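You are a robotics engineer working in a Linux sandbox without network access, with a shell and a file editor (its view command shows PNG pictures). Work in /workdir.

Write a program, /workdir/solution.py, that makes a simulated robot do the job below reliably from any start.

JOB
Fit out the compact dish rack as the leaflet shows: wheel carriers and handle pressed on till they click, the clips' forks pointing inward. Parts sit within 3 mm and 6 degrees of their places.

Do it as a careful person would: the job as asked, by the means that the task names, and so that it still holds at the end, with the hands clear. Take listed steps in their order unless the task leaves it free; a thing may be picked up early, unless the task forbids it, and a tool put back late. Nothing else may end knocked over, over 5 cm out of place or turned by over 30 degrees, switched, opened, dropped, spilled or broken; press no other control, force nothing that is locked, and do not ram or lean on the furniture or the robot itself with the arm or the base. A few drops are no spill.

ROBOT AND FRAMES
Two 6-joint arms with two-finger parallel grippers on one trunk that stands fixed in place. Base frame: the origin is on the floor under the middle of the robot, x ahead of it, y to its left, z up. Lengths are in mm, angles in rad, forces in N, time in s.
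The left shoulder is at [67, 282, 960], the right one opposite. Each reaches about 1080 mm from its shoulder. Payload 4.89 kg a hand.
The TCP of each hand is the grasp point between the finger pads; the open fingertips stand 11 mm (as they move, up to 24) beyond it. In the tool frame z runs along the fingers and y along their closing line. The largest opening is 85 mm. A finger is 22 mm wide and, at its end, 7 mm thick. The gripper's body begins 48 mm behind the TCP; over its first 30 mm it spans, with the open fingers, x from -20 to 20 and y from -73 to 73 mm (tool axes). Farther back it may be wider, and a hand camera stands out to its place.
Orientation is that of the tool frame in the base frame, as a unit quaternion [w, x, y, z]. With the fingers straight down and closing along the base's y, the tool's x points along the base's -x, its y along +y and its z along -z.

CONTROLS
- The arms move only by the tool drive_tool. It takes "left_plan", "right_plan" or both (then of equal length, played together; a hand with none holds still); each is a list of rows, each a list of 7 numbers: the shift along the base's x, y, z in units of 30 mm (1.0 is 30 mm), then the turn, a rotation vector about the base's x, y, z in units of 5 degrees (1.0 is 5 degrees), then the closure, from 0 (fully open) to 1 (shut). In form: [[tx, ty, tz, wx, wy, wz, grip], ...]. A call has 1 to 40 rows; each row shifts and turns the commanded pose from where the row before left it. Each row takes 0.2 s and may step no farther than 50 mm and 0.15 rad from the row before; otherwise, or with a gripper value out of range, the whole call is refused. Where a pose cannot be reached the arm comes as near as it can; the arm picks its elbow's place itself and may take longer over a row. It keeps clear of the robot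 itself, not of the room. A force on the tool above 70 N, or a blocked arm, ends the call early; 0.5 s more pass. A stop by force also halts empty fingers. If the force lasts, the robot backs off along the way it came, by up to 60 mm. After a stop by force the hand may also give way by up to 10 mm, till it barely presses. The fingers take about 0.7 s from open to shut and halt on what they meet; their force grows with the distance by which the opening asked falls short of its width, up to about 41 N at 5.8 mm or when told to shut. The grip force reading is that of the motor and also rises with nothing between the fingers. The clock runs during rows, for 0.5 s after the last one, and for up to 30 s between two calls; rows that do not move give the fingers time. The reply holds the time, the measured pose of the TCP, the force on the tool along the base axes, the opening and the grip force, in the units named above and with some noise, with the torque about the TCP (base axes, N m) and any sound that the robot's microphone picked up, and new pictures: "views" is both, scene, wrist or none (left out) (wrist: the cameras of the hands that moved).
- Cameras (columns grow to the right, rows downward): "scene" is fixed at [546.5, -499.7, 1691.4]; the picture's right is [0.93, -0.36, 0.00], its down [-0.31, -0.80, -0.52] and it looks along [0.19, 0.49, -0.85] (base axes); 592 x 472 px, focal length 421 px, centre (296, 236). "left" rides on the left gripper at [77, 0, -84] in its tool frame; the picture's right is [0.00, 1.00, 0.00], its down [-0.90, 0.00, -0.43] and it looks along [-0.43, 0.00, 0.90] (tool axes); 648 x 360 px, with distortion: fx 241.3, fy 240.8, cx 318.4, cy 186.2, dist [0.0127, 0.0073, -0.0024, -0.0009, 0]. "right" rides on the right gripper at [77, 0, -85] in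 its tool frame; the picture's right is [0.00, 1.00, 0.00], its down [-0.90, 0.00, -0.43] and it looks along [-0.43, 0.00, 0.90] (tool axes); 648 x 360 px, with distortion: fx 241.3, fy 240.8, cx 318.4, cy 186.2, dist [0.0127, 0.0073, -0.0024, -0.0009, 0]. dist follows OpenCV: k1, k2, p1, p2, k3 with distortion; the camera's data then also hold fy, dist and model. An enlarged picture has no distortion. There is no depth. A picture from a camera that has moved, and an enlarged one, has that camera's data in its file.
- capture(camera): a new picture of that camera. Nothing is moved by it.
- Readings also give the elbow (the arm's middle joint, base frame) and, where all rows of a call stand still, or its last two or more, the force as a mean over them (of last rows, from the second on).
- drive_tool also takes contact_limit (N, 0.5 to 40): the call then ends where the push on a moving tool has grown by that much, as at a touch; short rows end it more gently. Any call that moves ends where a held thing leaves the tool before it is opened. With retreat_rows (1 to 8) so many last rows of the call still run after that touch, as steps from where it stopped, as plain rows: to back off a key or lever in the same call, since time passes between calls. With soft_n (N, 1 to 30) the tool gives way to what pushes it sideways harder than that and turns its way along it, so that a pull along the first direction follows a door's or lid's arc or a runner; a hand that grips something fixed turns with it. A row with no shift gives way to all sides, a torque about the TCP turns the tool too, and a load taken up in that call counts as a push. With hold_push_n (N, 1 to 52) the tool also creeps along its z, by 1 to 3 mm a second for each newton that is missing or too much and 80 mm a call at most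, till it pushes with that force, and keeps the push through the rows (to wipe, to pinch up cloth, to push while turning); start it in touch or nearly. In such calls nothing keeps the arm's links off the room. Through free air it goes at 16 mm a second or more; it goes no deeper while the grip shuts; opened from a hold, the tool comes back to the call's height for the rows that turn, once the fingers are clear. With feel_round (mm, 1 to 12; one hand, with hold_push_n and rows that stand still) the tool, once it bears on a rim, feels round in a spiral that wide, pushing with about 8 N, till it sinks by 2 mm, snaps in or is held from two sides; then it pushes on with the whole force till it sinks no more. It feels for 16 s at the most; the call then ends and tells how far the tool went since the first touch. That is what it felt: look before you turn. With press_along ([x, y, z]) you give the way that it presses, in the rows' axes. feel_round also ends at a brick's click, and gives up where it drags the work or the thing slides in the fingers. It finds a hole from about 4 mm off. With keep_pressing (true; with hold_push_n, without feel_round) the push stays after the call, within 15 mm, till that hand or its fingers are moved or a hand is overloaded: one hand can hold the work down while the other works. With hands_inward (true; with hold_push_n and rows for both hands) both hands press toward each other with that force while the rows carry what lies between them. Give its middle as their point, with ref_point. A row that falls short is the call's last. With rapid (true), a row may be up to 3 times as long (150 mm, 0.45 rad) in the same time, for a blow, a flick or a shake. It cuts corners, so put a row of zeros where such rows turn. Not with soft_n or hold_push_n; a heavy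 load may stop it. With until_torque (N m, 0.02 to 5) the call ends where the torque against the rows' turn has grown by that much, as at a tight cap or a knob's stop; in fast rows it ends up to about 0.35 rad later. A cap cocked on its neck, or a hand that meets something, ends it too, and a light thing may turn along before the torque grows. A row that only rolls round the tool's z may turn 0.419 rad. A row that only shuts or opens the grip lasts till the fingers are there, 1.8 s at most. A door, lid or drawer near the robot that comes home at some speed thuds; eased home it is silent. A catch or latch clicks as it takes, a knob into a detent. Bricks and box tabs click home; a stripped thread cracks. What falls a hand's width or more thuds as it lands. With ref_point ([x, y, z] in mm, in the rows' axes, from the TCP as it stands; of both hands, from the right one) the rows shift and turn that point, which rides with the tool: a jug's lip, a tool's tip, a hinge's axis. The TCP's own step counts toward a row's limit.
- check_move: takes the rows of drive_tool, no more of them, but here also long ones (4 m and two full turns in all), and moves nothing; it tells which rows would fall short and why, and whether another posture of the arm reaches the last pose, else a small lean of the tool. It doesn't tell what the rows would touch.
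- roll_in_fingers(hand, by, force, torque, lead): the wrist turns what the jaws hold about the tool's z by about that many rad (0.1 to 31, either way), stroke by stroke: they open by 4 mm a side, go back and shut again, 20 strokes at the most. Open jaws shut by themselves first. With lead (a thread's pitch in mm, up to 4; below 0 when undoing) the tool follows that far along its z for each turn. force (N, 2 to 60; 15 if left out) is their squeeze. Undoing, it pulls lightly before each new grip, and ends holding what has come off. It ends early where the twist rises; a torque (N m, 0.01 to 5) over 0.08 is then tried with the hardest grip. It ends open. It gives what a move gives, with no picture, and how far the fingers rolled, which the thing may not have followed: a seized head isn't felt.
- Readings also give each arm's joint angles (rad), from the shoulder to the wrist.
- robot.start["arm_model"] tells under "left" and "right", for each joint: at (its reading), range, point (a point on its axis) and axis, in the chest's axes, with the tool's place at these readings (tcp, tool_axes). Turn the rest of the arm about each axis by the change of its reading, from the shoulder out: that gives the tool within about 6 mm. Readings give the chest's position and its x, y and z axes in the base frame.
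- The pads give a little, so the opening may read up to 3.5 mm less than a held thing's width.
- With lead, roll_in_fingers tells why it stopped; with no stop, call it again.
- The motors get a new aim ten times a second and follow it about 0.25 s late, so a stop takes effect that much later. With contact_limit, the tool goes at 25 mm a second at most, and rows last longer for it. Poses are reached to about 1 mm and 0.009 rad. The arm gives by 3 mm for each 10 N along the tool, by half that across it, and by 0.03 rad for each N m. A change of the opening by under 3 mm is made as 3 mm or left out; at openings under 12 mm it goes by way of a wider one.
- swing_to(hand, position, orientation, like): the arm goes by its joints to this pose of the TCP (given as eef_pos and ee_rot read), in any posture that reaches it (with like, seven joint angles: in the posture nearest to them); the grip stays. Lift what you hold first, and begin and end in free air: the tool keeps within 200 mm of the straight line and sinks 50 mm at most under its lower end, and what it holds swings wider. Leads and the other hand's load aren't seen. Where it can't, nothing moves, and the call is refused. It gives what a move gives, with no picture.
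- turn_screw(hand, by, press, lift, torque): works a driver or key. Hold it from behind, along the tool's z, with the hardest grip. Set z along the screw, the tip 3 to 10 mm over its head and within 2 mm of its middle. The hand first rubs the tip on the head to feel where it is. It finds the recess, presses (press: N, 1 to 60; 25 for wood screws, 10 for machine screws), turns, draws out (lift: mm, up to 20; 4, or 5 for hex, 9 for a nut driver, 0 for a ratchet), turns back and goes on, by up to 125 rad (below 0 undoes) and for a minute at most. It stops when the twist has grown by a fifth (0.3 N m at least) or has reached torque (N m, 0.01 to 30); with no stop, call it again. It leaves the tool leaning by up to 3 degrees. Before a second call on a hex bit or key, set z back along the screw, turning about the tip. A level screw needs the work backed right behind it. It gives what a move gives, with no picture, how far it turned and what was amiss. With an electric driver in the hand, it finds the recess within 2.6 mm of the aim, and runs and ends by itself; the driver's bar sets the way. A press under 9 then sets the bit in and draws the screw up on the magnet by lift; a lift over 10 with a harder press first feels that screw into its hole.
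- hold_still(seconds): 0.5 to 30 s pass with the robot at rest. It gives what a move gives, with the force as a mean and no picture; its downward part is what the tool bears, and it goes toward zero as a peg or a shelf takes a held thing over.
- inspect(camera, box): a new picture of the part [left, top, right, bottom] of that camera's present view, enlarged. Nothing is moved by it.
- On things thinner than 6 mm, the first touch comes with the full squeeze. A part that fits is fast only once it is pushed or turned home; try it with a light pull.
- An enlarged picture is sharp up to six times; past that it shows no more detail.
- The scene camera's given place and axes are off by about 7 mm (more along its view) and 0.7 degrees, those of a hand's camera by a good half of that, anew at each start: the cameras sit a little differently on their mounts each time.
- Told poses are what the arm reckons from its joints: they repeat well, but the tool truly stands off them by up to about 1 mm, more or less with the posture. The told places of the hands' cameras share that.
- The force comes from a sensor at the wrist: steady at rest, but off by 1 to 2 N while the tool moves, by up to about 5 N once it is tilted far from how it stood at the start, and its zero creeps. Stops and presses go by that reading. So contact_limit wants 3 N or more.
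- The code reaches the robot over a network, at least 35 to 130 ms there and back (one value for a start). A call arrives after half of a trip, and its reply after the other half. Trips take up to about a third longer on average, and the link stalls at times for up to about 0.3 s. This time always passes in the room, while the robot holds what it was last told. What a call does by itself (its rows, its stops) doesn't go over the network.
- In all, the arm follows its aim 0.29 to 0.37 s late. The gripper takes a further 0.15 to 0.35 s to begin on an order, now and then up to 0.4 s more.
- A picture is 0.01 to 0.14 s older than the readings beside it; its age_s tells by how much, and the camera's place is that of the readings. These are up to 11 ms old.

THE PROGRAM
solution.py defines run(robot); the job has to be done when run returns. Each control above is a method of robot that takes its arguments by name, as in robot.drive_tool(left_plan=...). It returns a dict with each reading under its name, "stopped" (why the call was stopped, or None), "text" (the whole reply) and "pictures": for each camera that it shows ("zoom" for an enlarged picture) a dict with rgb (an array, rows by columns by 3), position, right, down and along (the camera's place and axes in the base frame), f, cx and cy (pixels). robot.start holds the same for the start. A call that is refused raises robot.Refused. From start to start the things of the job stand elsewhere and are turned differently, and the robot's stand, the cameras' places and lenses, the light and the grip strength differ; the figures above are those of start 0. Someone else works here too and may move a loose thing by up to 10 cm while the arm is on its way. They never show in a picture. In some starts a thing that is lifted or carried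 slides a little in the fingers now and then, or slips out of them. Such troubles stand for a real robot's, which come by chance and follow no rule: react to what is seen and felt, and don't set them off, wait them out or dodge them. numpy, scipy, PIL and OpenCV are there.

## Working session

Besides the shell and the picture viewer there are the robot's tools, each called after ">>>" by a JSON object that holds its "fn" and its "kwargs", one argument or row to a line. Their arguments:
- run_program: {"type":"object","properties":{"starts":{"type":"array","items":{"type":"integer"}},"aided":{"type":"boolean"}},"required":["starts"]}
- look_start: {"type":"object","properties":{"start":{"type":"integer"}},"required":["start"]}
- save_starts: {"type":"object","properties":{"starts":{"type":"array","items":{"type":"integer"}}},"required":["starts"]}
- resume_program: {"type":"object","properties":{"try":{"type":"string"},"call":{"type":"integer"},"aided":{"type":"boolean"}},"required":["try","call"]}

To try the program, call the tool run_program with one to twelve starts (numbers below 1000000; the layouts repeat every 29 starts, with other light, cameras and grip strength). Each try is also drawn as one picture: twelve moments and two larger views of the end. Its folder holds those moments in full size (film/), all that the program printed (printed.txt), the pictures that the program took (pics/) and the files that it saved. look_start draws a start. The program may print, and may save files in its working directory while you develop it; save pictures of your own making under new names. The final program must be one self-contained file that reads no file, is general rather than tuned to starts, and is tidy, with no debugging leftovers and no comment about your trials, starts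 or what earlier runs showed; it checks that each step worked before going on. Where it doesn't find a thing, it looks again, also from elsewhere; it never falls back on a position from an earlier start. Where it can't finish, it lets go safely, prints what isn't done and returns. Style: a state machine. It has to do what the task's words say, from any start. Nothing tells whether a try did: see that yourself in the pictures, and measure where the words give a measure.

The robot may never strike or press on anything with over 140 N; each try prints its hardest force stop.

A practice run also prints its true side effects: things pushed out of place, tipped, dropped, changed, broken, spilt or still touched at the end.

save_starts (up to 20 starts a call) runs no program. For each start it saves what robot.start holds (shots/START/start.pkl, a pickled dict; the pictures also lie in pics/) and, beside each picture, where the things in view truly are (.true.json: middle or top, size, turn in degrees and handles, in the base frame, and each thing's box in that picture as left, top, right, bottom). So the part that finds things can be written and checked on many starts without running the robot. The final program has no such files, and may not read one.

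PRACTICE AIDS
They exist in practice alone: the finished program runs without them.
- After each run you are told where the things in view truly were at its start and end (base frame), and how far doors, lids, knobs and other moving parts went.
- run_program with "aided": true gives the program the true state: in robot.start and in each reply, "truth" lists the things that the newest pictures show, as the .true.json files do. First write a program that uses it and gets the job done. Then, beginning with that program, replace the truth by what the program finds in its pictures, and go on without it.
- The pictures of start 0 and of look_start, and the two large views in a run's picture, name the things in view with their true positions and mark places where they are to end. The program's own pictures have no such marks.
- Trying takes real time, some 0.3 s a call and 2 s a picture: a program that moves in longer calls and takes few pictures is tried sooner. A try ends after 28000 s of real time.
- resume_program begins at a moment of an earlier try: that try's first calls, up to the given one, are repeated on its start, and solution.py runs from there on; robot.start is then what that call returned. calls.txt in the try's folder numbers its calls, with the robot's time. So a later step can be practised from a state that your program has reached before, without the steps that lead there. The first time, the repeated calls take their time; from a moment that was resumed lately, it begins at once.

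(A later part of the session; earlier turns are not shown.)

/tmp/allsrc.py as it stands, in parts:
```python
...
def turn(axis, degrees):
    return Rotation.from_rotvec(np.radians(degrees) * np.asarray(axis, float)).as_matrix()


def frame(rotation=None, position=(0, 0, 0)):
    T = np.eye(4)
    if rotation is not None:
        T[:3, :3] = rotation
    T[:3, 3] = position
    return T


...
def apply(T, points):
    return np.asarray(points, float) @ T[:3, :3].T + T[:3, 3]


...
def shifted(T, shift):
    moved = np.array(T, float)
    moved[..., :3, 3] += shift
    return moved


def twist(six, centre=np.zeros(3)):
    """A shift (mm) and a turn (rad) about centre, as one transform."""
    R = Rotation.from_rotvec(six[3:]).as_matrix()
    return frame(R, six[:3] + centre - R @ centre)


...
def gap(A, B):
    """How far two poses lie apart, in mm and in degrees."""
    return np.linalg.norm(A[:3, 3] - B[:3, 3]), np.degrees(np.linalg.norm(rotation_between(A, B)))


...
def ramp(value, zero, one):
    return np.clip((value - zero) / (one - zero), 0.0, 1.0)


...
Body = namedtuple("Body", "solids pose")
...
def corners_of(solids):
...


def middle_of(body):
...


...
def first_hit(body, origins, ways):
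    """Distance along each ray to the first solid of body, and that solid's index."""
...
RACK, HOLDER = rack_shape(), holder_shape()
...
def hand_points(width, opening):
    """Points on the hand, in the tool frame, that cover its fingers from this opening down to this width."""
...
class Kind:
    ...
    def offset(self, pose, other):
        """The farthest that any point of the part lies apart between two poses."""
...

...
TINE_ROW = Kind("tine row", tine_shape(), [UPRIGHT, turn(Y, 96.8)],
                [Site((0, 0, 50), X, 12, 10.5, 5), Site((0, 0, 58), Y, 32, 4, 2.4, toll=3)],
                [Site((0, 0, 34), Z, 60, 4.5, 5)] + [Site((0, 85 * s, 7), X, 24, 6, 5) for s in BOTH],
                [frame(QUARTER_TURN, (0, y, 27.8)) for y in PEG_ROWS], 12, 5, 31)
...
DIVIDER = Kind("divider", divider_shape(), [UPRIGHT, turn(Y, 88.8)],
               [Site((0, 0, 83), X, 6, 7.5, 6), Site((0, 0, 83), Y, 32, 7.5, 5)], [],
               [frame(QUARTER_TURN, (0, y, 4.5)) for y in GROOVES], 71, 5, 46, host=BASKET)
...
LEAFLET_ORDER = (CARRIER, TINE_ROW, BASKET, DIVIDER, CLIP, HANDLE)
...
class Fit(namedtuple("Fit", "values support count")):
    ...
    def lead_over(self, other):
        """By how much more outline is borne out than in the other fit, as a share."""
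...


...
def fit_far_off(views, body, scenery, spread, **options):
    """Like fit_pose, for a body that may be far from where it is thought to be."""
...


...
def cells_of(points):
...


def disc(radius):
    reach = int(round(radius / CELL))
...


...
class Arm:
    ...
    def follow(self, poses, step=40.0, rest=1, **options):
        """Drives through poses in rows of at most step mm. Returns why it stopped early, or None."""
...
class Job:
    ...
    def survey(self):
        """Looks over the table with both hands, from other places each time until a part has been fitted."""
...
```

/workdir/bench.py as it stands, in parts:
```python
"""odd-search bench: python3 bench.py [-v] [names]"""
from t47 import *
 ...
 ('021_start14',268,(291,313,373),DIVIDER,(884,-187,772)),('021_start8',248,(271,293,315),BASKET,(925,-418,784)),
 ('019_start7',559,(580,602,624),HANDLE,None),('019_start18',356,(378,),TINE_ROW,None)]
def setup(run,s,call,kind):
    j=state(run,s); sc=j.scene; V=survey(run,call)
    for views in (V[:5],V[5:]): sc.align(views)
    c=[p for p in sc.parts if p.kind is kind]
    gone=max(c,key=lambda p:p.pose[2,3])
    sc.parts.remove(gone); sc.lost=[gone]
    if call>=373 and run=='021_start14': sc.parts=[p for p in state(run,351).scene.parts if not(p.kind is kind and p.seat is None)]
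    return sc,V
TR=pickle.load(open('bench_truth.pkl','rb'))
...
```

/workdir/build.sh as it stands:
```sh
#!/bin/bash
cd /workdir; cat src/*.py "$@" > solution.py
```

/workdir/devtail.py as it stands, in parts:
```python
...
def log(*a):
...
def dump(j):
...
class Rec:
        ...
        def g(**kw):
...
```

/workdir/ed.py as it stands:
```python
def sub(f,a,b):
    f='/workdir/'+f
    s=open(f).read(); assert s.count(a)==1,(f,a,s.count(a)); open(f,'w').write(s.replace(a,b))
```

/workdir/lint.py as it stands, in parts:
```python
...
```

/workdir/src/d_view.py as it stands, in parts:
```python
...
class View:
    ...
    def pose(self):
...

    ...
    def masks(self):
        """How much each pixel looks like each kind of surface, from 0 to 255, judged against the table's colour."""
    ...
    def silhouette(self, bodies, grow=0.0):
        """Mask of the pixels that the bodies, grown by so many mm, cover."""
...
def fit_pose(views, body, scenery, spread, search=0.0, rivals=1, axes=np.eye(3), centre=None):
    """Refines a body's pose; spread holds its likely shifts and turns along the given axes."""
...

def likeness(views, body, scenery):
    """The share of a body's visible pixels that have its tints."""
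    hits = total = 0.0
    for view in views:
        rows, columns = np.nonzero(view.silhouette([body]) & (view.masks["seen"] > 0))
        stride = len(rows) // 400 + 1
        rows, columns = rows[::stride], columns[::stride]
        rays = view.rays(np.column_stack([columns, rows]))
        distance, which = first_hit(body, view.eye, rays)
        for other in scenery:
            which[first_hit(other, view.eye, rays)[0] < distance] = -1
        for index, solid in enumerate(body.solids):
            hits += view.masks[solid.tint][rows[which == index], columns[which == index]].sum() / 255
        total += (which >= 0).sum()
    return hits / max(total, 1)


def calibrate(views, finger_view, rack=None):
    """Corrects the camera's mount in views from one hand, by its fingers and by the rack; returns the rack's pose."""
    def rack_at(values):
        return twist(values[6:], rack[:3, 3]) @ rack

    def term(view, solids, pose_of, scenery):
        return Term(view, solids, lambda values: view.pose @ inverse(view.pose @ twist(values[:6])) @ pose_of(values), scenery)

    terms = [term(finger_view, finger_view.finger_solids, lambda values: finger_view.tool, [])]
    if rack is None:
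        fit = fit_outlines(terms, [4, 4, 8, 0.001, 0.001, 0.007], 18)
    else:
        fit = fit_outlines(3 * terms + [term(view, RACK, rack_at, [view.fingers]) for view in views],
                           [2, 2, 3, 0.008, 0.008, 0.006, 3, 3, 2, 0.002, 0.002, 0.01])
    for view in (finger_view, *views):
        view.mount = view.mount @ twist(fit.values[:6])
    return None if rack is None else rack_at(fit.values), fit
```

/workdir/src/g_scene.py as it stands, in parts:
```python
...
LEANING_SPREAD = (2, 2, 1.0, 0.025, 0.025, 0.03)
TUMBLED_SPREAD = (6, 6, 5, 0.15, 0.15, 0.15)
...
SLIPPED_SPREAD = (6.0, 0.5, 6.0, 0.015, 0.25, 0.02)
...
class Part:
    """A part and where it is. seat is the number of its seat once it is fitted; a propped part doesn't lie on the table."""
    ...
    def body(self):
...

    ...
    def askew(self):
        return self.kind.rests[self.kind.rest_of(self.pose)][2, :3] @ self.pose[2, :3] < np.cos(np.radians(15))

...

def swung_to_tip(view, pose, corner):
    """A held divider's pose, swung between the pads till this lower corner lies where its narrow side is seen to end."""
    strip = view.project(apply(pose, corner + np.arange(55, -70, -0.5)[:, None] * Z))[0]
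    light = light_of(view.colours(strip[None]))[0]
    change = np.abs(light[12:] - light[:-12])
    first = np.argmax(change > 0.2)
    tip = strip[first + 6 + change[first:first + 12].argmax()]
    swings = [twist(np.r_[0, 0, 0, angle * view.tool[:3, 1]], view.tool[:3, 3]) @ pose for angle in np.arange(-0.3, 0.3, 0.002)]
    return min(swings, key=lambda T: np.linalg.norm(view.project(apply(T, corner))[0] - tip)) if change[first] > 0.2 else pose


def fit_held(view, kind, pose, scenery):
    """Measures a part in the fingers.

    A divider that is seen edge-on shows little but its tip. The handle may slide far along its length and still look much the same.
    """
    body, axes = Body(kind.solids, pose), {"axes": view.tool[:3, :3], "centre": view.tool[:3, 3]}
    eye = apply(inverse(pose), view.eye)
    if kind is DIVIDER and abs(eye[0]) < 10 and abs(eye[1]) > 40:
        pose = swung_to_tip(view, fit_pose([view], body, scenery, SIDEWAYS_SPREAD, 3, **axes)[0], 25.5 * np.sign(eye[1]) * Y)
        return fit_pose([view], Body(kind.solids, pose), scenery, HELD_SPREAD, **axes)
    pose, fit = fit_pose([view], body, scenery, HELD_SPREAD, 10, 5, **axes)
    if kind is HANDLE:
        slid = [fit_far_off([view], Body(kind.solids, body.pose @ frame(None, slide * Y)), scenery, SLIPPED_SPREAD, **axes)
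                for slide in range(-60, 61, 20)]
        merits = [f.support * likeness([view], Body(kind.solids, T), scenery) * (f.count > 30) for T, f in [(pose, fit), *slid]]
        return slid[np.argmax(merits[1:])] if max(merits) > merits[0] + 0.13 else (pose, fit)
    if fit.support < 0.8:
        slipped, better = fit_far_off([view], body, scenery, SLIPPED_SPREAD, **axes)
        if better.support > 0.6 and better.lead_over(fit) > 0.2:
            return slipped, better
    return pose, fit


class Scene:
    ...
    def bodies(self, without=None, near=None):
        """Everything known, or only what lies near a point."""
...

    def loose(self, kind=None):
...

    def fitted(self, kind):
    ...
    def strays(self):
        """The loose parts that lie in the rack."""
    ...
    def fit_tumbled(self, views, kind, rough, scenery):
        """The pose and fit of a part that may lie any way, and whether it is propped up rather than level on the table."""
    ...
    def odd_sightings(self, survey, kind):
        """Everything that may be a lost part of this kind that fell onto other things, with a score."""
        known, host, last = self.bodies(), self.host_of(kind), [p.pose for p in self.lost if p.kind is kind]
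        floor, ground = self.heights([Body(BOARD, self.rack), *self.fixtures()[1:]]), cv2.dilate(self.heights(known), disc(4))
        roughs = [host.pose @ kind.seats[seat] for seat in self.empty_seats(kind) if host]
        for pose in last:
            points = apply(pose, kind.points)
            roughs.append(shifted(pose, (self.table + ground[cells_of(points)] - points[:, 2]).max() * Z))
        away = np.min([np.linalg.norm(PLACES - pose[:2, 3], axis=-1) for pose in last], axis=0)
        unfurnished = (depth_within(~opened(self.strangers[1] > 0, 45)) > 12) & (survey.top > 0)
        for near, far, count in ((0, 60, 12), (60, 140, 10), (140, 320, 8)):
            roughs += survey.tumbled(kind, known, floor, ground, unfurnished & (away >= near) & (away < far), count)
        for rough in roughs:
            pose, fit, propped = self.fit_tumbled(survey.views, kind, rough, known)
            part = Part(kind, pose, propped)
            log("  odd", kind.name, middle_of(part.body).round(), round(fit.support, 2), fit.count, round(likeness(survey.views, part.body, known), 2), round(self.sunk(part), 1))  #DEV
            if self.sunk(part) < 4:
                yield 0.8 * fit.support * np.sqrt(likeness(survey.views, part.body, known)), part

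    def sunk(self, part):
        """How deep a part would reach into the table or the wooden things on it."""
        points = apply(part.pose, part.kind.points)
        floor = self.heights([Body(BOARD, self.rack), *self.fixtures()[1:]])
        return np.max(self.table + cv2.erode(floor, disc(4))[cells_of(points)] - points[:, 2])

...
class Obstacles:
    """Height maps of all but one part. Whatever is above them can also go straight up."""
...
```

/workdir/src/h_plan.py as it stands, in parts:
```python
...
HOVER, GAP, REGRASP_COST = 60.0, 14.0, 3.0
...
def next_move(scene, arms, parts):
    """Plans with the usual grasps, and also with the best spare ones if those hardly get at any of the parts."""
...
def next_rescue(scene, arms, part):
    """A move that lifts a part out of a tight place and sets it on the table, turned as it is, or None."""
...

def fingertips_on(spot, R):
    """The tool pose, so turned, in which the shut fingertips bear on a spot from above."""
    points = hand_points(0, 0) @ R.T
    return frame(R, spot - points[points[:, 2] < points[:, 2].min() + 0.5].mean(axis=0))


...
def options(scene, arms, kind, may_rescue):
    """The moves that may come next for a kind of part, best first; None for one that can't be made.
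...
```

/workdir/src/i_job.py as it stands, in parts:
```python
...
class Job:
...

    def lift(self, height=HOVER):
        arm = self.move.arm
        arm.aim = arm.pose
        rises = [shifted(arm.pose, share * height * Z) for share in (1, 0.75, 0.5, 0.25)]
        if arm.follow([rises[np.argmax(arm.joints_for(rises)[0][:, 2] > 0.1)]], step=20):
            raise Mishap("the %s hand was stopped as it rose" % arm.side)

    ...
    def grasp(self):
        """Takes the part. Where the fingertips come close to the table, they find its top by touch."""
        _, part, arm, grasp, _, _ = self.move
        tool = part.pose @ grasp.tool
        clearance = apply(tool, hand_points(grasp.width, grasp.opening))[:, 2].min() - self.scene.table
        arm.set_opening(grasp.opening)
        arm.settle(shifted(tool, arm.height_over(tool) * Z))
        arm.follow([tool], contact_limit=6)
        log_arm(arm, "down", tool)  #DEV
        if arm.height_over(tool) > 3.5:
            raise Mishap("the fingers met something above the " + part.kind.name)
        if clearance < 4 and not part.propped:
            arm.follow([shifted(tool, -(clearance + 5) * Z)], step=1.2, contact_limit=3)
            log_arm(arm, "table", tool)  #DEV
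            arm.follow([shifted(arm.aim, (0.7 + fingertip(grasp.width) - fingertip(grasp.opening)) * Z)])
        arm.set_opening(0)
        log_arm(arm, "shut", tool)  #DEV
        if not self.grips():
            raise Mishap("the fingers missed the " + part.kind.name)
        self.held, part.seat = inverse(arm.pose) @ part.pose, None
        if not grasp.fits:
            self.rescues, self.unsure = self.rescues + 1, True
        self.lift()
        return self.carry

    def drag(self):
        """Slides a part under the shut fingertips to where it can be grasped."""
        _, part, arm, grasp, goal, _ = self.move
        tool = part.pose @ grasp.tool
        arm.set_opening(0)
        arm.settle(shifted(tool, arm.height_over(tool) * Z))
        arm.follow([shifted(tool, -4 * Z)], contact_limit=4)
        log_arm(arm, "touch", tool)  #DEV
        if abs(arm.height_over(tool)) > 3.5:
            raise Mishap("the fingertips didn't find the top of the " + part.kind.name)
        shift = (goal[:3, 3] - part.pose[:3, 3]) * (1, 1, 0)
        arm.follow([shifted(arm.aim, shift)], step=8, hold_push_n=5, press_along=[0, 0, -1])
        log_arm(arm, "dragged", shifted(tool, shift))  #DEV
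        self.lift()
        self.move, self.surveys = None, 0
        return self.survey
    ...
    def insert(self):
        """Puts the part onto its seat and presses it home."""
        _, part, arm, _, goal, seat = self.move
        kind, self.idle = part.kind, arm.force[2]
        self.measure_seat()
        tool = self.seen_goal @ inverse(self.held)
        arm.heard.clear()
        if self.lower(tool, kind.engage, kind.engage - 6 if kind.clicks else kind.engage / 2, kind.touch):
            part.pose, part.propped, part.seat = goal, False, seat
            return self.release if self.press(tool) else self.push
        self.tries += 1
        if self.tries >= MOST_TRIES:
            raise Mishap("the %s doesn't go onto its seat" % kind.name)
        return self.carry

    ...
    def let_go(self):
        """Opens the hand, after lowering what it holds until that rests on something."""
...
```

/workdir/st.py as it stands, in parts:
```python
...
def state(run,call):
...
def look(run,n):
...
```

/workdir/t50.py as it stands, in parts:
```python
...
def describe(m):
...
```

View /tmp/s.png

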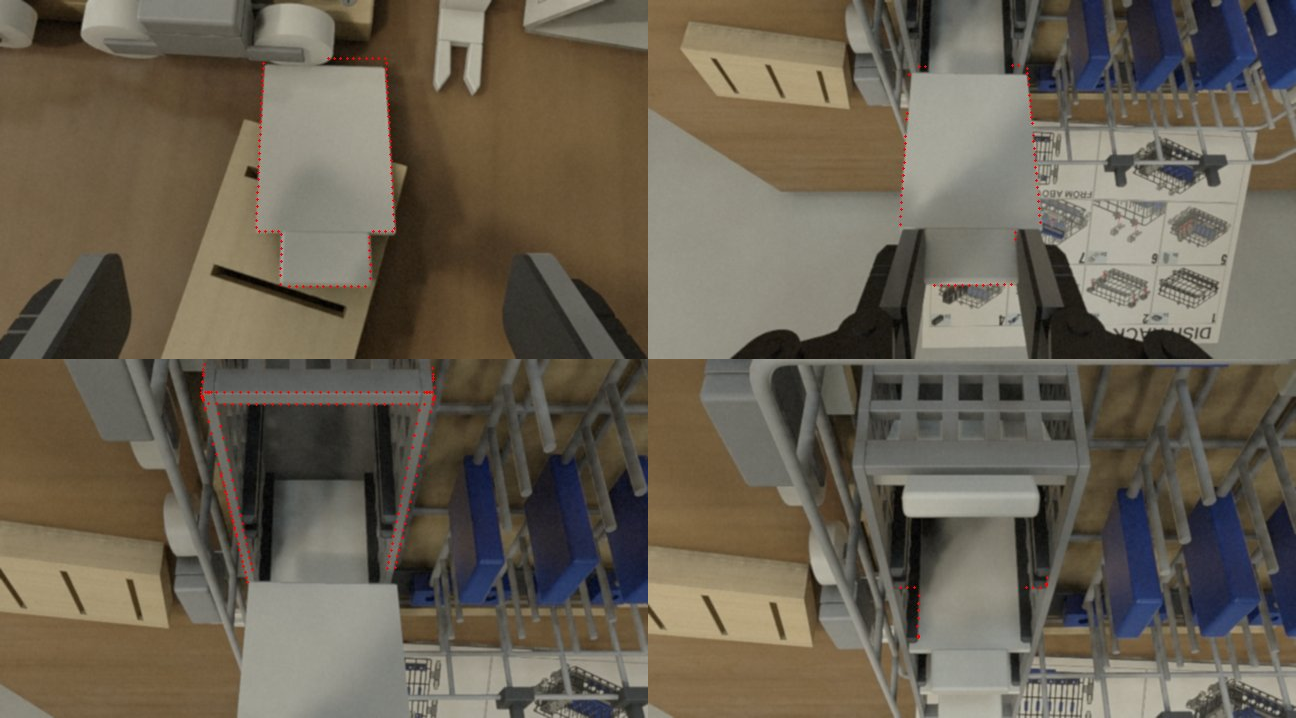

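```bash
cd /workdir && python3 - <<'EOF'
from ed import sub
s=open('src/d_view.py').read()
a=s.index('def likeness'); b=s.index('def calibrate')
s=s[:a]+'''def likeness(views, body, scenery, discount=0.0):
    """The share of a body's visible pixels that have its tints. Those that also suit what lies behind it are discounted."""
    shares = [np.zeros(1)]
    for view in views:
        rows, columns = np.nonzero(view.silhouette([body]) & (view.masks["seen"] > 0))
        stride = len(rows) // 400 + 1
        rows, columns = rows[::stride], columns[::stride]
        rays = view.rays(np.column_stack([columns, rows]))

        def suits(other, which):
            return np.array([view.masks[solid.tint][rows, columns] for solid in other.solids])[which, np.arange(len(rows))] / 255

        distance, which = first_hit(body, view.eye, rays)
        behind, backdrop = np.full(len(rows), np.inf), view.masks["table"][rows, columns] / 255
        for other in scenery:
            hit, part = first_hit(other, view.eye, rays)
            behind, backdrop = np.minimum(hit, behind), np.where(hit < behind, suits(other, part), backdrop)
        shares.append((suits(body, which) * (1 - discount * backdrop))[distance < behind])
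    return np.concatenate(shares).mean()


'''+s[b:]
open('src/d_view.py','w').write(s)
sub('src/g_scene.py','''round(likeness(survey.views, part.body, known), 2), round(self.sunk(part), 1))''','''round(likeness(survey.views, part.body, known), 2), round(likeness(survey.views, part.body, known, 1), 2), round(self.sunk(part), 1))''')
sub('src/g_scene.py','''yield 0.8 * fit.support * np.sqrt(likeness(survey.views, part.body, known)), part''','''yield 0.85 * fit.support * np.sqrt(likeness(survey.views, part.body, known, 0.9)), part''')
sub('src/g_scene.py','np.cos(np.radians(15))','np.cos(np.radians(6))')
s=open('bench.py').read()
s=s.replace("('019_start18',356,(378,),TINE_ROW,None)]","('019_start18',356,(378,),TINE_ROW,None),('022_start14',366,(388,410,432),DIVIDER,None),('022_start3',278,(301,),TINE_ROW,None)]")
s=s.replace("    gone=max(c,key=lambda p:p.pose[2,3])\n","    gone=max(c,key=lambda p:p.pose[2,3]) if run!='022_start14' else [p for p in c if p.seat==2][0]\n")
open('bench.py','w').write(s)
EOF
ls runs/022_start3/state2[67]*; cat > t53.py <<'EOF'
from bench import *
at=lambda kind,R,mid: shifted(frame(R),np.array(mid)-middle_of(Body(kind.solids,frame(R))))
sc,V=setup('022_start14',366,388,DIVIDER)
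for a in (26,-26):
    P,fit=fit_pose(V,Body(DIVIDER.solids,at(DIVIDER,turn(Y,a),(702,-65,814))),sc.bodies(),LEANING_SPREAD,4); print(a,fit.support,fit.count,middle_of(Body(DIVIDER.solids,P)))
TR['022_start14']=P
TR['022_start3']=[p for p in state('022_start3',301).scene.loose(TINE_ROW) if p.propped][0].pose
pickle.dump(TR,open('bench_truth.pkl','wb'))
EOF
OMP_NUM_THREADS=1 python3 t53.py
```

```text
runs/022_start3/state265.gz
runs/022_start3/state278.gz
26 0.19404268556424517 125 [704.01 -64.28 814.06]
-26 0.9374429445180482 130 [701.45 -65.11 813.96]
```

```bash
cd /workdir && python3 - <<'EOF'
from ed import sub
s=open('src/g_scene.py').read()
a=s.index('        for rough in roughs:\n            pose, fit, propped'); b=s.index('    def sunk')
s=s[:a]+'''        found, random = [], np.random.default_rng(0)
        for _ in range(3):
            for rough in roughs:
                pose, fit, propped = self.fit_tumbled(survey.views, kind, rough, known)
                part = Part(kind, pose, propped)
                score = 0.85 * fit.support * np.sqrt(likeness(survey.views, part.body, known, 0.9)) * ramp(fit.count, 0, 80)
                log("  odd", kind.name, middle_of(part.body).round(), round(fit.support, 2), fit.count, round(score, 2), round(self.sunk(part), 1))  #DEV
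                found.append((score * (self.sunk(part) < 4), part))
            found.sort(key=lambda sighting: -sighting[0])
            roughs = [twist(random.normal(0, TUMBLED_SPREAD), middle_of(part.body)) @ part.pose for _, part in found[:4] * 3]
        return found

'''+s[b:]
open('src/g_scene.py','w').write(s)
EOF
export OMP_NUM_THREADS=1; (python3 bench.py 022_start14 021_start4 start18 022_start3 > /tmp/b1.txt 2>&1 &) ; (python3 bench.py start12 start8 start7 021_start14 > /tmp/b2.txt 2>&1 &) ; sleep 560; cat /tmp/b1.txt /tmp/b2.txt
```

```text
021_start4 464 clip 91s 0.52 e0 0.52 e0 0.52 e0 0.52 e0 0.52 e0 0.52 e0 0.52 e0
021_start4 486 clip 64s 0.37 e385 0.33 e384 0.31 e394 0.31 e394 0.31 e393 0.30 e394 0.30 e166
021_start4 508 clip 76s 0.53 e1 0.53 e2 0.52 e1 0.52 e1 0.52 e0 0.52 e1 0.51 e2
019_start18 378 tine row 104s 0.60 e0 0.59 e0 0.59 e0 0.59 e0 0.59 e0 0.59 e0 0.59 e0
022_start14 388 divider 61s 0.55 e347 0.54 e347 0.54 e349 0.54 e348 0.54 e346 0.54 e347 0.54 e352
022_start14 410 divider 58s 0.50 e325 0.48 e322 0.47 e318 0.47 e320 0.47 e318 0.47 e315 0.47 e331
022_start14 432 divider 75s 0.46 e0 0.46 e0 0.46 e0 0.46 e1 0.46 e0 0.46 e0 0.45 e0
021_start12 605 clip 90s 0.53 e29 0.52 e29 0.52 e29 0.52 e29 0.52 e29 0.52 e29 0.52 e29
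021_start12 627 clip 68s 0.40 e291 0.40 e289 0.39 e289 0.37 e264 0.37 e261 0.36 e266 0.35 e263
021_start12 649 clip 79s 0.37 e353 0.36 e360 0.36 e61 0.34 e61 0.34 e61 0.33 e60 0.32 e362
021_start14 291 divider 68s 0.82 e1 0.82 e0 0.82 e1 0.82 e0 0.82 e1 0.82 e0 0.81 e0
021_start14 313 divider 63s 0.82 e0 0.82 e0 0.82 e0 0.82 e0 0.82 e0 0.82 e0 0.82 e0
021_start14 373 divider 75s 0.83 e5 0.83 e5 0.83 e5 0.83 e5 0.83 e5 0.83 e5 0.83 e5
021_start8 271 basket 83s 0.72 e0 0.72 e0 0.72 e0 0.72 e0 0.72 e0 0.72 e0 0.72 e0
```

```bash
cd /workdir && pkill -f bench.py; python3 - <<'EOF'
from ed import sub
sub('src/g_scene.py','((0, 60, 12), (60, 140, 10), (140, 320, 8))','((0, 50, 16), (50, 100, 10), (100, 190, 8))')
sub('src/g_scene.py','''            roughs = [twist(random.normal(0, TUMBLED_SPREAD), middle_of(part.body)) @ part.pose for _, part in found[:4] * 3]
''','''            found = [f for k, f in enumerate(found) if all(kind.offset(f[1].pose, g[1].pose) > 5 for g in found[:k])]
            roughs = [twist(random.normal(0, TUMBLED_SPREAD), middle_of(part.body)) @ part.pose for _, part in found[:5] * 3]
''')
EOF
export OMP_NUM_THREADS=1; (python3 bench.py 022_start14 021_start4  > /tmp/b1.txt 2>&1 &) ; (python3 bench.py start12 start7 > /tmp/b2.txt 2>&1 &) ; sleep 540; cat /tmp/b1.txt /tmp/b2.txt
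```

```text
021_start4 464 clip 120s 0.52 e0 0.40 e30 0.34 e35 0.34 e27 0.32 e202 0.32 e266 0.31 e263
021_start4 486 clip 101s 0.30 e166 0.28 e163 0.28 e202 0.28 e244 0.27 e249 0.27 e197 0.27 e199
021_start4 508 clip 125s 0.53 e1 0.42 e29 0.41 e31 0.37 e34 0.34 e34 0.33 e249 0.28 e250
022_start14 388 divider 78s 0.42 e0 0.33 e30 0.33 e113 0.31 e122 0.31 e31 0.30 e126 0.30 e6
022_start14 410 divider 74s 0.27 e95 0.27 e94 0.24 e102 0.24 e95 0.24 e107 0.24 e111 0.23 e103
021_start12 605 clip 121s 0.52 e29 0.44 e282 0.41 e277 0.40 e281 0.40 e282 0.39 e11 0.39 e0
021_start12 627 clip 132s 0.38 e285 0.38 e284 0.34 e286 0.31 e286 0.30 e282 0.29 e283 0.27 e279
021_start12 649 clip 128s 0.39 e280 0.35 e60 0.35 e284 0.34 e281 0.34 e284 0.31 e280 0.31 e280
019_start7 580 handle 99s 0.59 e1 0.39 e24 0.37 e13 0.36 e26 0.31 e30 0.29 e51 0.27 e34
```

```bash
cd /workdir && pkill -f bench.py; python3 - <<'EOF'
from ed import sub
sub('src/g_scene.py','''                score = 0.85 * fit.support * np.sqrt(likeness(survey.views, part.body, known, 0.9)) * ramp(fit.count, 0, 80)
''','''                score = 0.85 * fit.support * np.sqrt(likeness(survey.views, part.body, known, 0.9))
                score *= ramp(fit.count, 0, 80) * ramp(away[cells_of(middle_of(part.body))], 600, 80)
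''')
sub('src/g_scene.py','''        return found

    def sunk''','''        return [sighting for sighting in found if sighting[0] > 0.36]

    def sunk''')
sub('src/g_scene.py','''        slipped, better = fit_far_off([view], body, scenery, SLIPPED_SPREAD, **axes)
''','''        swung = [fit_far_off([view], Body(kind.solids, swing(view, body.pose, angle)), scenery, SLIPPED_SPREAD, **axes)
                 for angle in ((0,) if fit.support > 0.6 else (0, -0.45, 0.45, -0.9, 0.9))]
        slipped, better = max(swung, key=lambda found: found[1].lead_over(fit))
''')
sub('src/g_scene.py','''    swings = [twist(np.r_[0, 0, 0, angle * view.tool[:3, 1]], view.tool[:3, 3]) @ pose for angle in np.arange(-0.3, 0.3, 0.002)]
''','''    swings = [swing(view, pose, angle) for angle in np.arange(-0.3, 0.3, 0.002)]
''')
sub('src/g_scene.py','''def swung_to_tip(view''','''def swing(view, pose, angle):
    """A held part's pose after it has turned between the pads."""
    return twist(np.r_[0, 0, 0, angle * view.tool[:3, 1]], view.tool[:3, 3]) @ pose


def swung_to_tip(view''')
sub('src/h_plan.py','''def fingertips_on(spot, R):''','''def way_up(scene, move):
    """The shift that brings a grasped part out from under whatever would catch it as it rises."""
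    part, heights = move.part, Obstacles(scene, move.part).tight
    hand = apply(move.grasp.tool, hand_points(move.grasp.width, move.grasp.width))
    shifts = np.array([[turn(Z, way) @ X * length + 3 * Z for length in range(0, 31, 3)] for way in range(0, 360, 15)])
    points = apply(part.pose, np.concatenate([part.kind.points, part.kind.corners, hand])) + shifts[:, :, None]
    caught, close = ((h[cells_of(points)] > points[..., 2] + 3).sum(axis=-1) for h in (heights, cv2.dilate(heights, disc(4))))
    costs = np.maximum.accumulate(caught, axis=1) + np.sqrt(close) + np.linalg.norm(shifts, axis=-1) / 8
    return shifts.reshape(-1, 3)[np.where(caught == 0, costs, np.inf).argmin()]


def fingertips_on(spot, R):''')
sub('src/i_job.py','''            self.rescues, self.unsure = self.rescues + 1, True
        self.lift()
        return self.carry
''','''            self.rescues, self.unsure = self.rescues + 1, True
        if part in self.scene.strays():
            return self.extract
        self.lift()
        return self.carry

    def extract(self):
        """Lifts a part out of the rack, gently, since it may be hooked into the wires."""
        _, part, arm, _, _, _ = self.move
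        arm.aim = arm.pose
        arm.follow([shifted(arm.pose, way_up(self.scene, self.move))], contact_limit=4)
        rise = apply(self.scene.rack, corners_of(RACK))[:, 2].max() - apply(part.pose, part.kind.corners)[:, 2].min()
        try:
            self.lift(max(rise, HOVER), contact_limit=5)
        except Mishap:
            self.let_go()
            raise
        return self.carry
''')
sub('src/i_job.py','''    def lift(self, height=HOVER):''','''    def lift(self, height=HOVER, **options):''')
sub('src/i_job.py','''> 0.1)]], step=20):''','''> 0.1)]], step=20, **options):''')
sub('src/i_job.py','kind.engage - 6 if kind.clicks else kind.engage / 2, kind.touch','kind.engage - max(6, kind.engage / 5), kind.touch')
EOF
cat > t54.py <<'EOF'
from st import *
import re
K={k.name:k for k in LEAFLET_ORDER}
n=0
for run in sys.argv[1:]:
    run=run.split('/')[-1]; L=open(f'runs/{run}/log.txt').read()
    for num,name,sup in re.findall(r'== carry\n(?:.*HEARD.*\n)?.*look#(\d+) ([a-z ]+) shift.*support ([\d.]+)',L):
        if float(sup)>0.62 or name=='handle': continue
        v,sol,p0,p1,scen=look(run,int(num)); P,fit=fit_held(v,K[name],p0,scen); n+=1
        print(run,num,name,sup,'-> %.2f'%fit.support,'gap',np.round(gap(P,p0),1),flush=True)
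EOF
export OMP_NUM_THREADS=1; timeout 500 python3 t54.py runs/019_* runs/020_* runs/021_* runs/022_*; cat > t55.py <<'EOF'
from t50 import *
j=state('022_start3',301); sc=j.scene; p=sc.strays()[0]
for m in (next_move(sc,j.arms,[p]),next_rescue(sc,j.arms,p)): print(p.askew, m and (describe(m),way_up(sc,m)))
j=state('022_start14',366); sc=j.scene; p=[p for p in sc.fitted(DIVIDER) if p.seat==2][0]; p.pose,p.seat,p.propped=TR['022_start14'],None,True
m=next(filter(None,options(sc,j.arms,DIVIDER,True)),None); print(m and (describe(m),way_up(sc,m)))
EOF
python3 t55.py
```

```text
019_start13 58 clip 0.54 -> 0.54 gap [1.4 2. ]
019_start16 21 wheel carrier 0.62 -> 0.62 gap [1.4 1.6]
019_start7 65 clip 0.57 -> 0.57 gap [0.8 1.5]
020_start29 11 wheel carrier 0.57 -> 0.57 gap [0.9 2.3]
020_start29 21 wheel carrier 0.50 -> 0.50 gap [1.  0.9]
020_start34 67 clip 0.58 -> 0.58 gap [1.3 0.3]
020_start7 65 clip 0.59 -> 0.59 gap [0.6 1.3]
021_start1 54 divider 0.53 -> 0.53 gap [0.9 0.4]
022_start13 43 tine row 0.56 -> 0.56 gap [1.5 0.4]
022_start16 53 basket 0.55 -> 0.75 gap [11.8  7.3]
022_start3 37 tine row 0.47 -> 0.87 gap [17.5 46.9]
022_start3 38 tine row 0.44 -> 0.93 gap [ 9.6 47.1]
022_start3 52 tine row 0.51 -> 0.51 gap [1.3 0.4]
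False None
False ('tine row left r2(772,229) > r2(698,492) w32/40 tilt 0/0 cost 1.4 tip [-0. -0. 25.]', array([ -3.88, -14.49,   3.  ]))
('divider left r0(722,-65) > r0(791,-210) w6/22 tilt 26/26 cost 3.6 tip [-0. -5. 84.]', array([0., 0., 3.]))
```

```bash
cd /workdir && grep -n -B12 -A3 "force on the tool" runs/022_start4/log.txt | cut -c1-200 | head -40; awk '/MOVE basket/{f=1} f' runs/022_start16/log.txt | grep -v "  odd\|  fitted [wt]" | cut -c1-190 | head -62
```

```text
45-[70] == grasp
46-[73]     down off [ 0.36  0.45 -0.05] 0.3deg F [-0.2 -0.2  0. ] M [ 0.02 -0.05  0.01] w 46.1  
47-[74]     shut off [0.36 0.45 0.15] 0.3deg F [-0.3 -0.2  0.1] M [ 0.05 -0.05  0.02] w 36.0  
48-[75] == carry
49-[77]     look#7 wheel carrier shift [ 0.13 -0.16  0.42] rot [ 1.29 -0.11  0.08] support 0.74 n 119
50-[77] == insert
51-[78]     look#8 rack shift [ 0.35  1.91 -1.06] rot [-0.    0.02 -0.14] support 0.69 n 557
52-[82]     in off [-0.04 -0.47  5.87] 0.4deg F [ 0.5 -0.2  0.8] M [ 0.05 -0.02  0.03] w 36.0 contact 
53-[83]     pressed off [-0.04 -0.47  5.87] 0.4deg F [-1.4  0.3  6.6] M [0.03 0.04 0.01] w 36.0  
54-[84]     pressed off [-0.04 -0.47  5.87] 0.4deg F [-2.4  0.3 10.3] M [0.05 0.08 0.01] w 36.0  
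55-[85]     pressed off [ 0.06 -0.47  5.77] 0.4deg F [-3.8  0.5 15.6] M [0.07 0.15 0.01] w 36.0  
56-[86]     pressed off [-0.24 -0.27  5.27] 0.4deg F [-4.5  0.7 18.8] M [0.06 0.18 0.  ] w 36.0  
57:[87]     HEARD snap stopped in row 3 (left hand): the force on the tool passed its limit at 70 N (the readings are from after the stop); the commanded pose is now the mea
58-[87] == release
59-[89] == verify
60-[91]     look#9 wheel carrier shift [0.24 0.32 1.02] rot [-0.07  0.02 -0.19] support 0.87 n 150
[418] MOVE basket right r0(870,-378) > S0 w3 tilt 0/0 cost 0.3
[418] == approach
[421]     look#52 basket shift [ 1.17 -0.7  -1.44] rot [-0.    0.13  0.1 ] support 0.90 n 542
[421] == grasp
[426]     down off [-0.19 -0.14 -0.23] 0.1deg F [ 0.6  0.3 -0.5] M [-0.04  0.09  0.  ] w 14.4  
[427]     shut off [-0.19 -0.14 -0.13] 0.5deg F [ 0.8  0.1 -0.6] M [-0.02  0.06  0.01] w 3.0  
[428] == carry
[430]     look#53 basket shift [-3.7   0.96 -7.17] rot [0.59 5.35 0.7 ] support 0.55 n 239
[430] == carry
[432]     look#54 basket shift [ 2.06 -0.39 -2.26] rot [-0.53  1.76  0.06] support 0.74 n 235
[432] == insert
[433]     look#55 rack shift [ 0.94 -0.14 -0.31] rot [ 0.05 -0.07  0.26] support 0.70 n 1115
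[435]     in off [ 0.31  0.12 -0.11] 0.2deg F [-0.1 -0.1  0.1] M [ 0.03 -0.09  0.  ] w 3.0 contact 
[435] == release
[437] == verify
[439]     look#56 basket shift [-4.32  0.02  0.67] rot [ 0.51 -1.   -0.21] support 0.74 n 398
[439] TROUBLE the basket doesn't seem to sit right
[440] == recover
[440] == survey
[462]   aligned [-0.02  0.33 -0.71] 0.83
[462]   aligned [ 0.43  0.04 -0.2 ] 0.84
[462]   fitted basket 0 0.6 0.72 2067
[462] stock {} hand.r1(647,431)0.81 divi.r0^(886,-182)0.79 divi.r0^(889,-223)0.76 divi.r0^(892,-262)0.76 clip.r0(758,-198)0.63 clip.r0(705,-399)0.54
[462] == choose
[462] MOVE divider right r0(886,-182) > S0 w6 tilt 2/0 cost 0.4
[462] == approach
[464]     look#57 divider shift [ 0.41 -0.6   0.01] rot [ 0.17  0.11 -0.2 ] support 0.97 n 48
[464] == grasp
[467]     down off [0.08 0.06 0.22] 0.3deg F [ 0.6  0.1 -1.2] M [-0.01  0.1   0.01] w 18.5  
[468]     shut off [0.08 0.16 0.32] 0.3deg F [ 0.5  0.2 -0.8] M [0.02 0.08 0.01] w 5.9  
[469] == carry
[471]     look#58 divider shift [-0.14 -1.42 -0.15] rot [-1.34  0.24  0.1 ] support 0.95 n 44
[471] == insert
[472]     look#59 basket shift [ 0.75 -1.03 -0.66] rot [ 0.09 -0.   -0.06] support 0.74 n 597
[474]     in off [0.27 0.14 1.  ] 0.4deg F [ 0.1  0.  -0.3] M [0.01 0.05 0.02] w 5.9 contact 
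[475]     pressed off [0.27 0.24 1.  ] 0.4deg F [-0.2  0.7  3.4] M [-0.12  0.08  0.01] w 5.9  
[476]     pressed off [0.37 0.54 0.9 ] 0.7deg F [-1.   0.5  8.6] M [-0.19  0.1   0.  ] w 5.9  
[477]     eased off [0.47 0.54 0.9 ] 0.7deg F [ 0.1  0.3 -0.3] M [-0.05  0.03  0.02] w 5.9  
[477] == release
[479] == verify
[481]     look#60 divider shift [-0.09  0.45  0.03] rot [-0.1  -0.17  0.17] support 1.00 n 45
[481] == choose
[481] MOVE divider right r0(892,-262) > S1 w6 tilt 2/0 cost 0.8
[481] == approach
[483]     look#61 divider shift [ 0.45 -0.64  0.02] rot [0.12 0.16 0.18] support 0.98 n 61
[483] == grasp
[486]     down off [ 0.3  -0.26 -0.45] 0.5deg F [0.7 0.3 0.2] M [-0.02  0.1   0.  ] w 17.8  
[487]     shut off [ 0.3  -0.26 -0.25] 0.5deg F [0.6 0.2 0.2] M [0.01 0.09 0.01] w 5.9  
[488] == carry
[490]     look#62 divider shift [-0.48 -0.91 -0.15] rot [-0.84  0.47  0.4 ] support 0.83 n 48
[490] == insert
[491]     look#63 basket shift [ 0.66 -0.99 -0.83] rot [ 0.09  0.   -0.06] support 0.79 n 611
[495]     in off [ 0.13 -0.3   5.51] 0.3deg F [ 0.9  0.4 -0.2] M [-0.05  0.12 -0.01] w 5.9 contact 
[496]     pressed off [ 0.13 -0.4   5.51] 0.3deg F [ 0.5 -0.3  3.3] M [0.01 0.17 0.01] w 5.9  
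[497]     pressed off [ 0.23 -0.4   5.41] 0.3deg F [-0.8 -0.4  8.8] M [-0.02  0.2   0.02] w 5.9  
[498]     eased off [ 0.23 -0.3   5.51] 0.3deg F [ 0.7  0.5 -0.5] M [-0.05  0.09 -0.01] w 5.9  
[498] == release
[500] == verify
[502]     look#64 divider shift [-0.94 -0.75  0.65] rot [0.16 0.13 0.01] support 0.98 n 48
[502] == choose
[502] MOVE divider right r0(889,-223) > S2 w6 tilt 1/0 cost 0.4
[502] == approach
```

```bash
cd /workdir && grep -h "passed its limit" runs/0*/log.txt runs/0*/calls.txt 2>/dev/null | grep -o "passed its limit[^(;]*" | sort | uniq -c; python3 - <<'EOF'
import re,glob,collections
for f in sorted(glob.glob('runs/01[6-9]_*/log.txt')+glob.glob('runs/02*/log.txt')):
    L=open(f).read().split('\n'); out=[]
    for i,l in enumerate(L):
        if 'HEARD snap' in l:
            m=re.search(r'off \[(.*?)\].*F \[(.*?)\]',L[i-1])
            if m: out.append('%s%.0f@%.1f'%('!' if 'limit' in l else '',float(m[2].split()[2]),float(m[1].split()[2])))
    print(f[5:-8],' '.join(out))
EOF
```

```text
      7 passed its limit at 70 N 
016_start13 
016_start14 24@4.0 20@4.8 10@4.7 19@4.4 12@0.1
016_start15 14@3.9 18@4.5 23@4.6 18@4.7 15@1.8
016_start16 
016_start17 
016_start18 
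016_start19 
016_start2 14@2.4
016_start5 15@4.9 23@3.9 21@4.4 14@4.0 18@-1.4
016_start6 23@4.0 18@4.2 21@4.3 22@4.1 19@-0.8
016_start8 20@4.8 19@3.5 14@4.7 24@3.3 23@-0.7
016_start9 15@4.6 20@4.0 18@4.7 10@3.0 19@2.1
017_start13 19@4.6 18@4.3 15@4.9 14@4.8
017_start16 13@4.1 13@5.1 24@4.4 20@5.0
017_start17 15@4.8 19@4.8 21@4.0 17@4.4 15@1.9
017_start18 16@4.5 13@5.2 20@4.2 10@4.0
017_start19 15@4.5 18@4.3 24@5.0 16@3.3
017_start2 13@2.7 22@4.6 17@4.9 23@5.9 20@0.5
019_start13 20@4.9 16@4.5 15@4.3 14@4.9 16@0.5
019_start16 11@1.8 12@4.9 23@4.4 25@4.7 15@0.3
019_start18 16@4.3 17@4.3 20@4.3 10@2.6 19@-0.0
019_start19 19@4.1 15@4.1 24@4.7 16@3.7 16@-0.7
019_start3 19@4.5 23@4.2 12@1.9 17@4.7 17@0.5
019_start7 16@4.0 21@3.4 21@5.0 22@4.5
020_start29 21@3.4 12@2.7 12@4.5 !24@4.4 14@0.2
020_start34 23@4.1 15@4.5 17@4.1 25@4.1 22@0.5
020_start35 16@4.7 10@2.8 16@4.2 20@5.2 11@0.1
020_start39 20@4.8 16@4.4 25@4.0 18@4.8 27@-0.6
020_start47 10@1.6 21@5.0 20@5.1 26@4.8 16@1.2
020_start7 18@7.1 21@3.4 22@5.2 23@5.2 16@0.1
021_start1 14@4.8 20@4.8 19@4.2 23@4.2 12@-0.4
021_start11 19@4.7 21@4.5 19@4.3 21@4.2 25@0.4
021_start12 17@4.8 12@1.6 !24@4.4 12@4.0
021_start14 23@3.6 11@1.9 21@4.1 18@4.5
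021_start4 24@4.6 18@4.4 15@5.4 12@4.2
021_start8 19@4.0 18@4.1 21@4.9 21@4.4
022_start13 20@4.9 17@4.4 14@4.7 14@4.6 14@0.5
022_start14 24@4.2 20@4.5 12@4.6 18@4.5
022_start16 13@4.6 12@5.1 24@4.7 24@3.9 11@0.6
022_start3 18@4.6 24@4.0 13@4.6 16@4.9 26@-0.7
022_start4 20@4.9 !19@5.3 16@4.3 12@4.2 10@-2.3
022_start8 19@3.5 21@4.5 17@4.1 22@4.3 24@-0.1
```

```bash
cd /workdir && ./build.sh devtail.py && python3 lint.py; mkdir -p old/src_023 && cp src/*.py old/src_023/
```

```text
unused ['run', 'traceback']
unused methods ['__getattr__']
self attrs never set []
long lines 25
```

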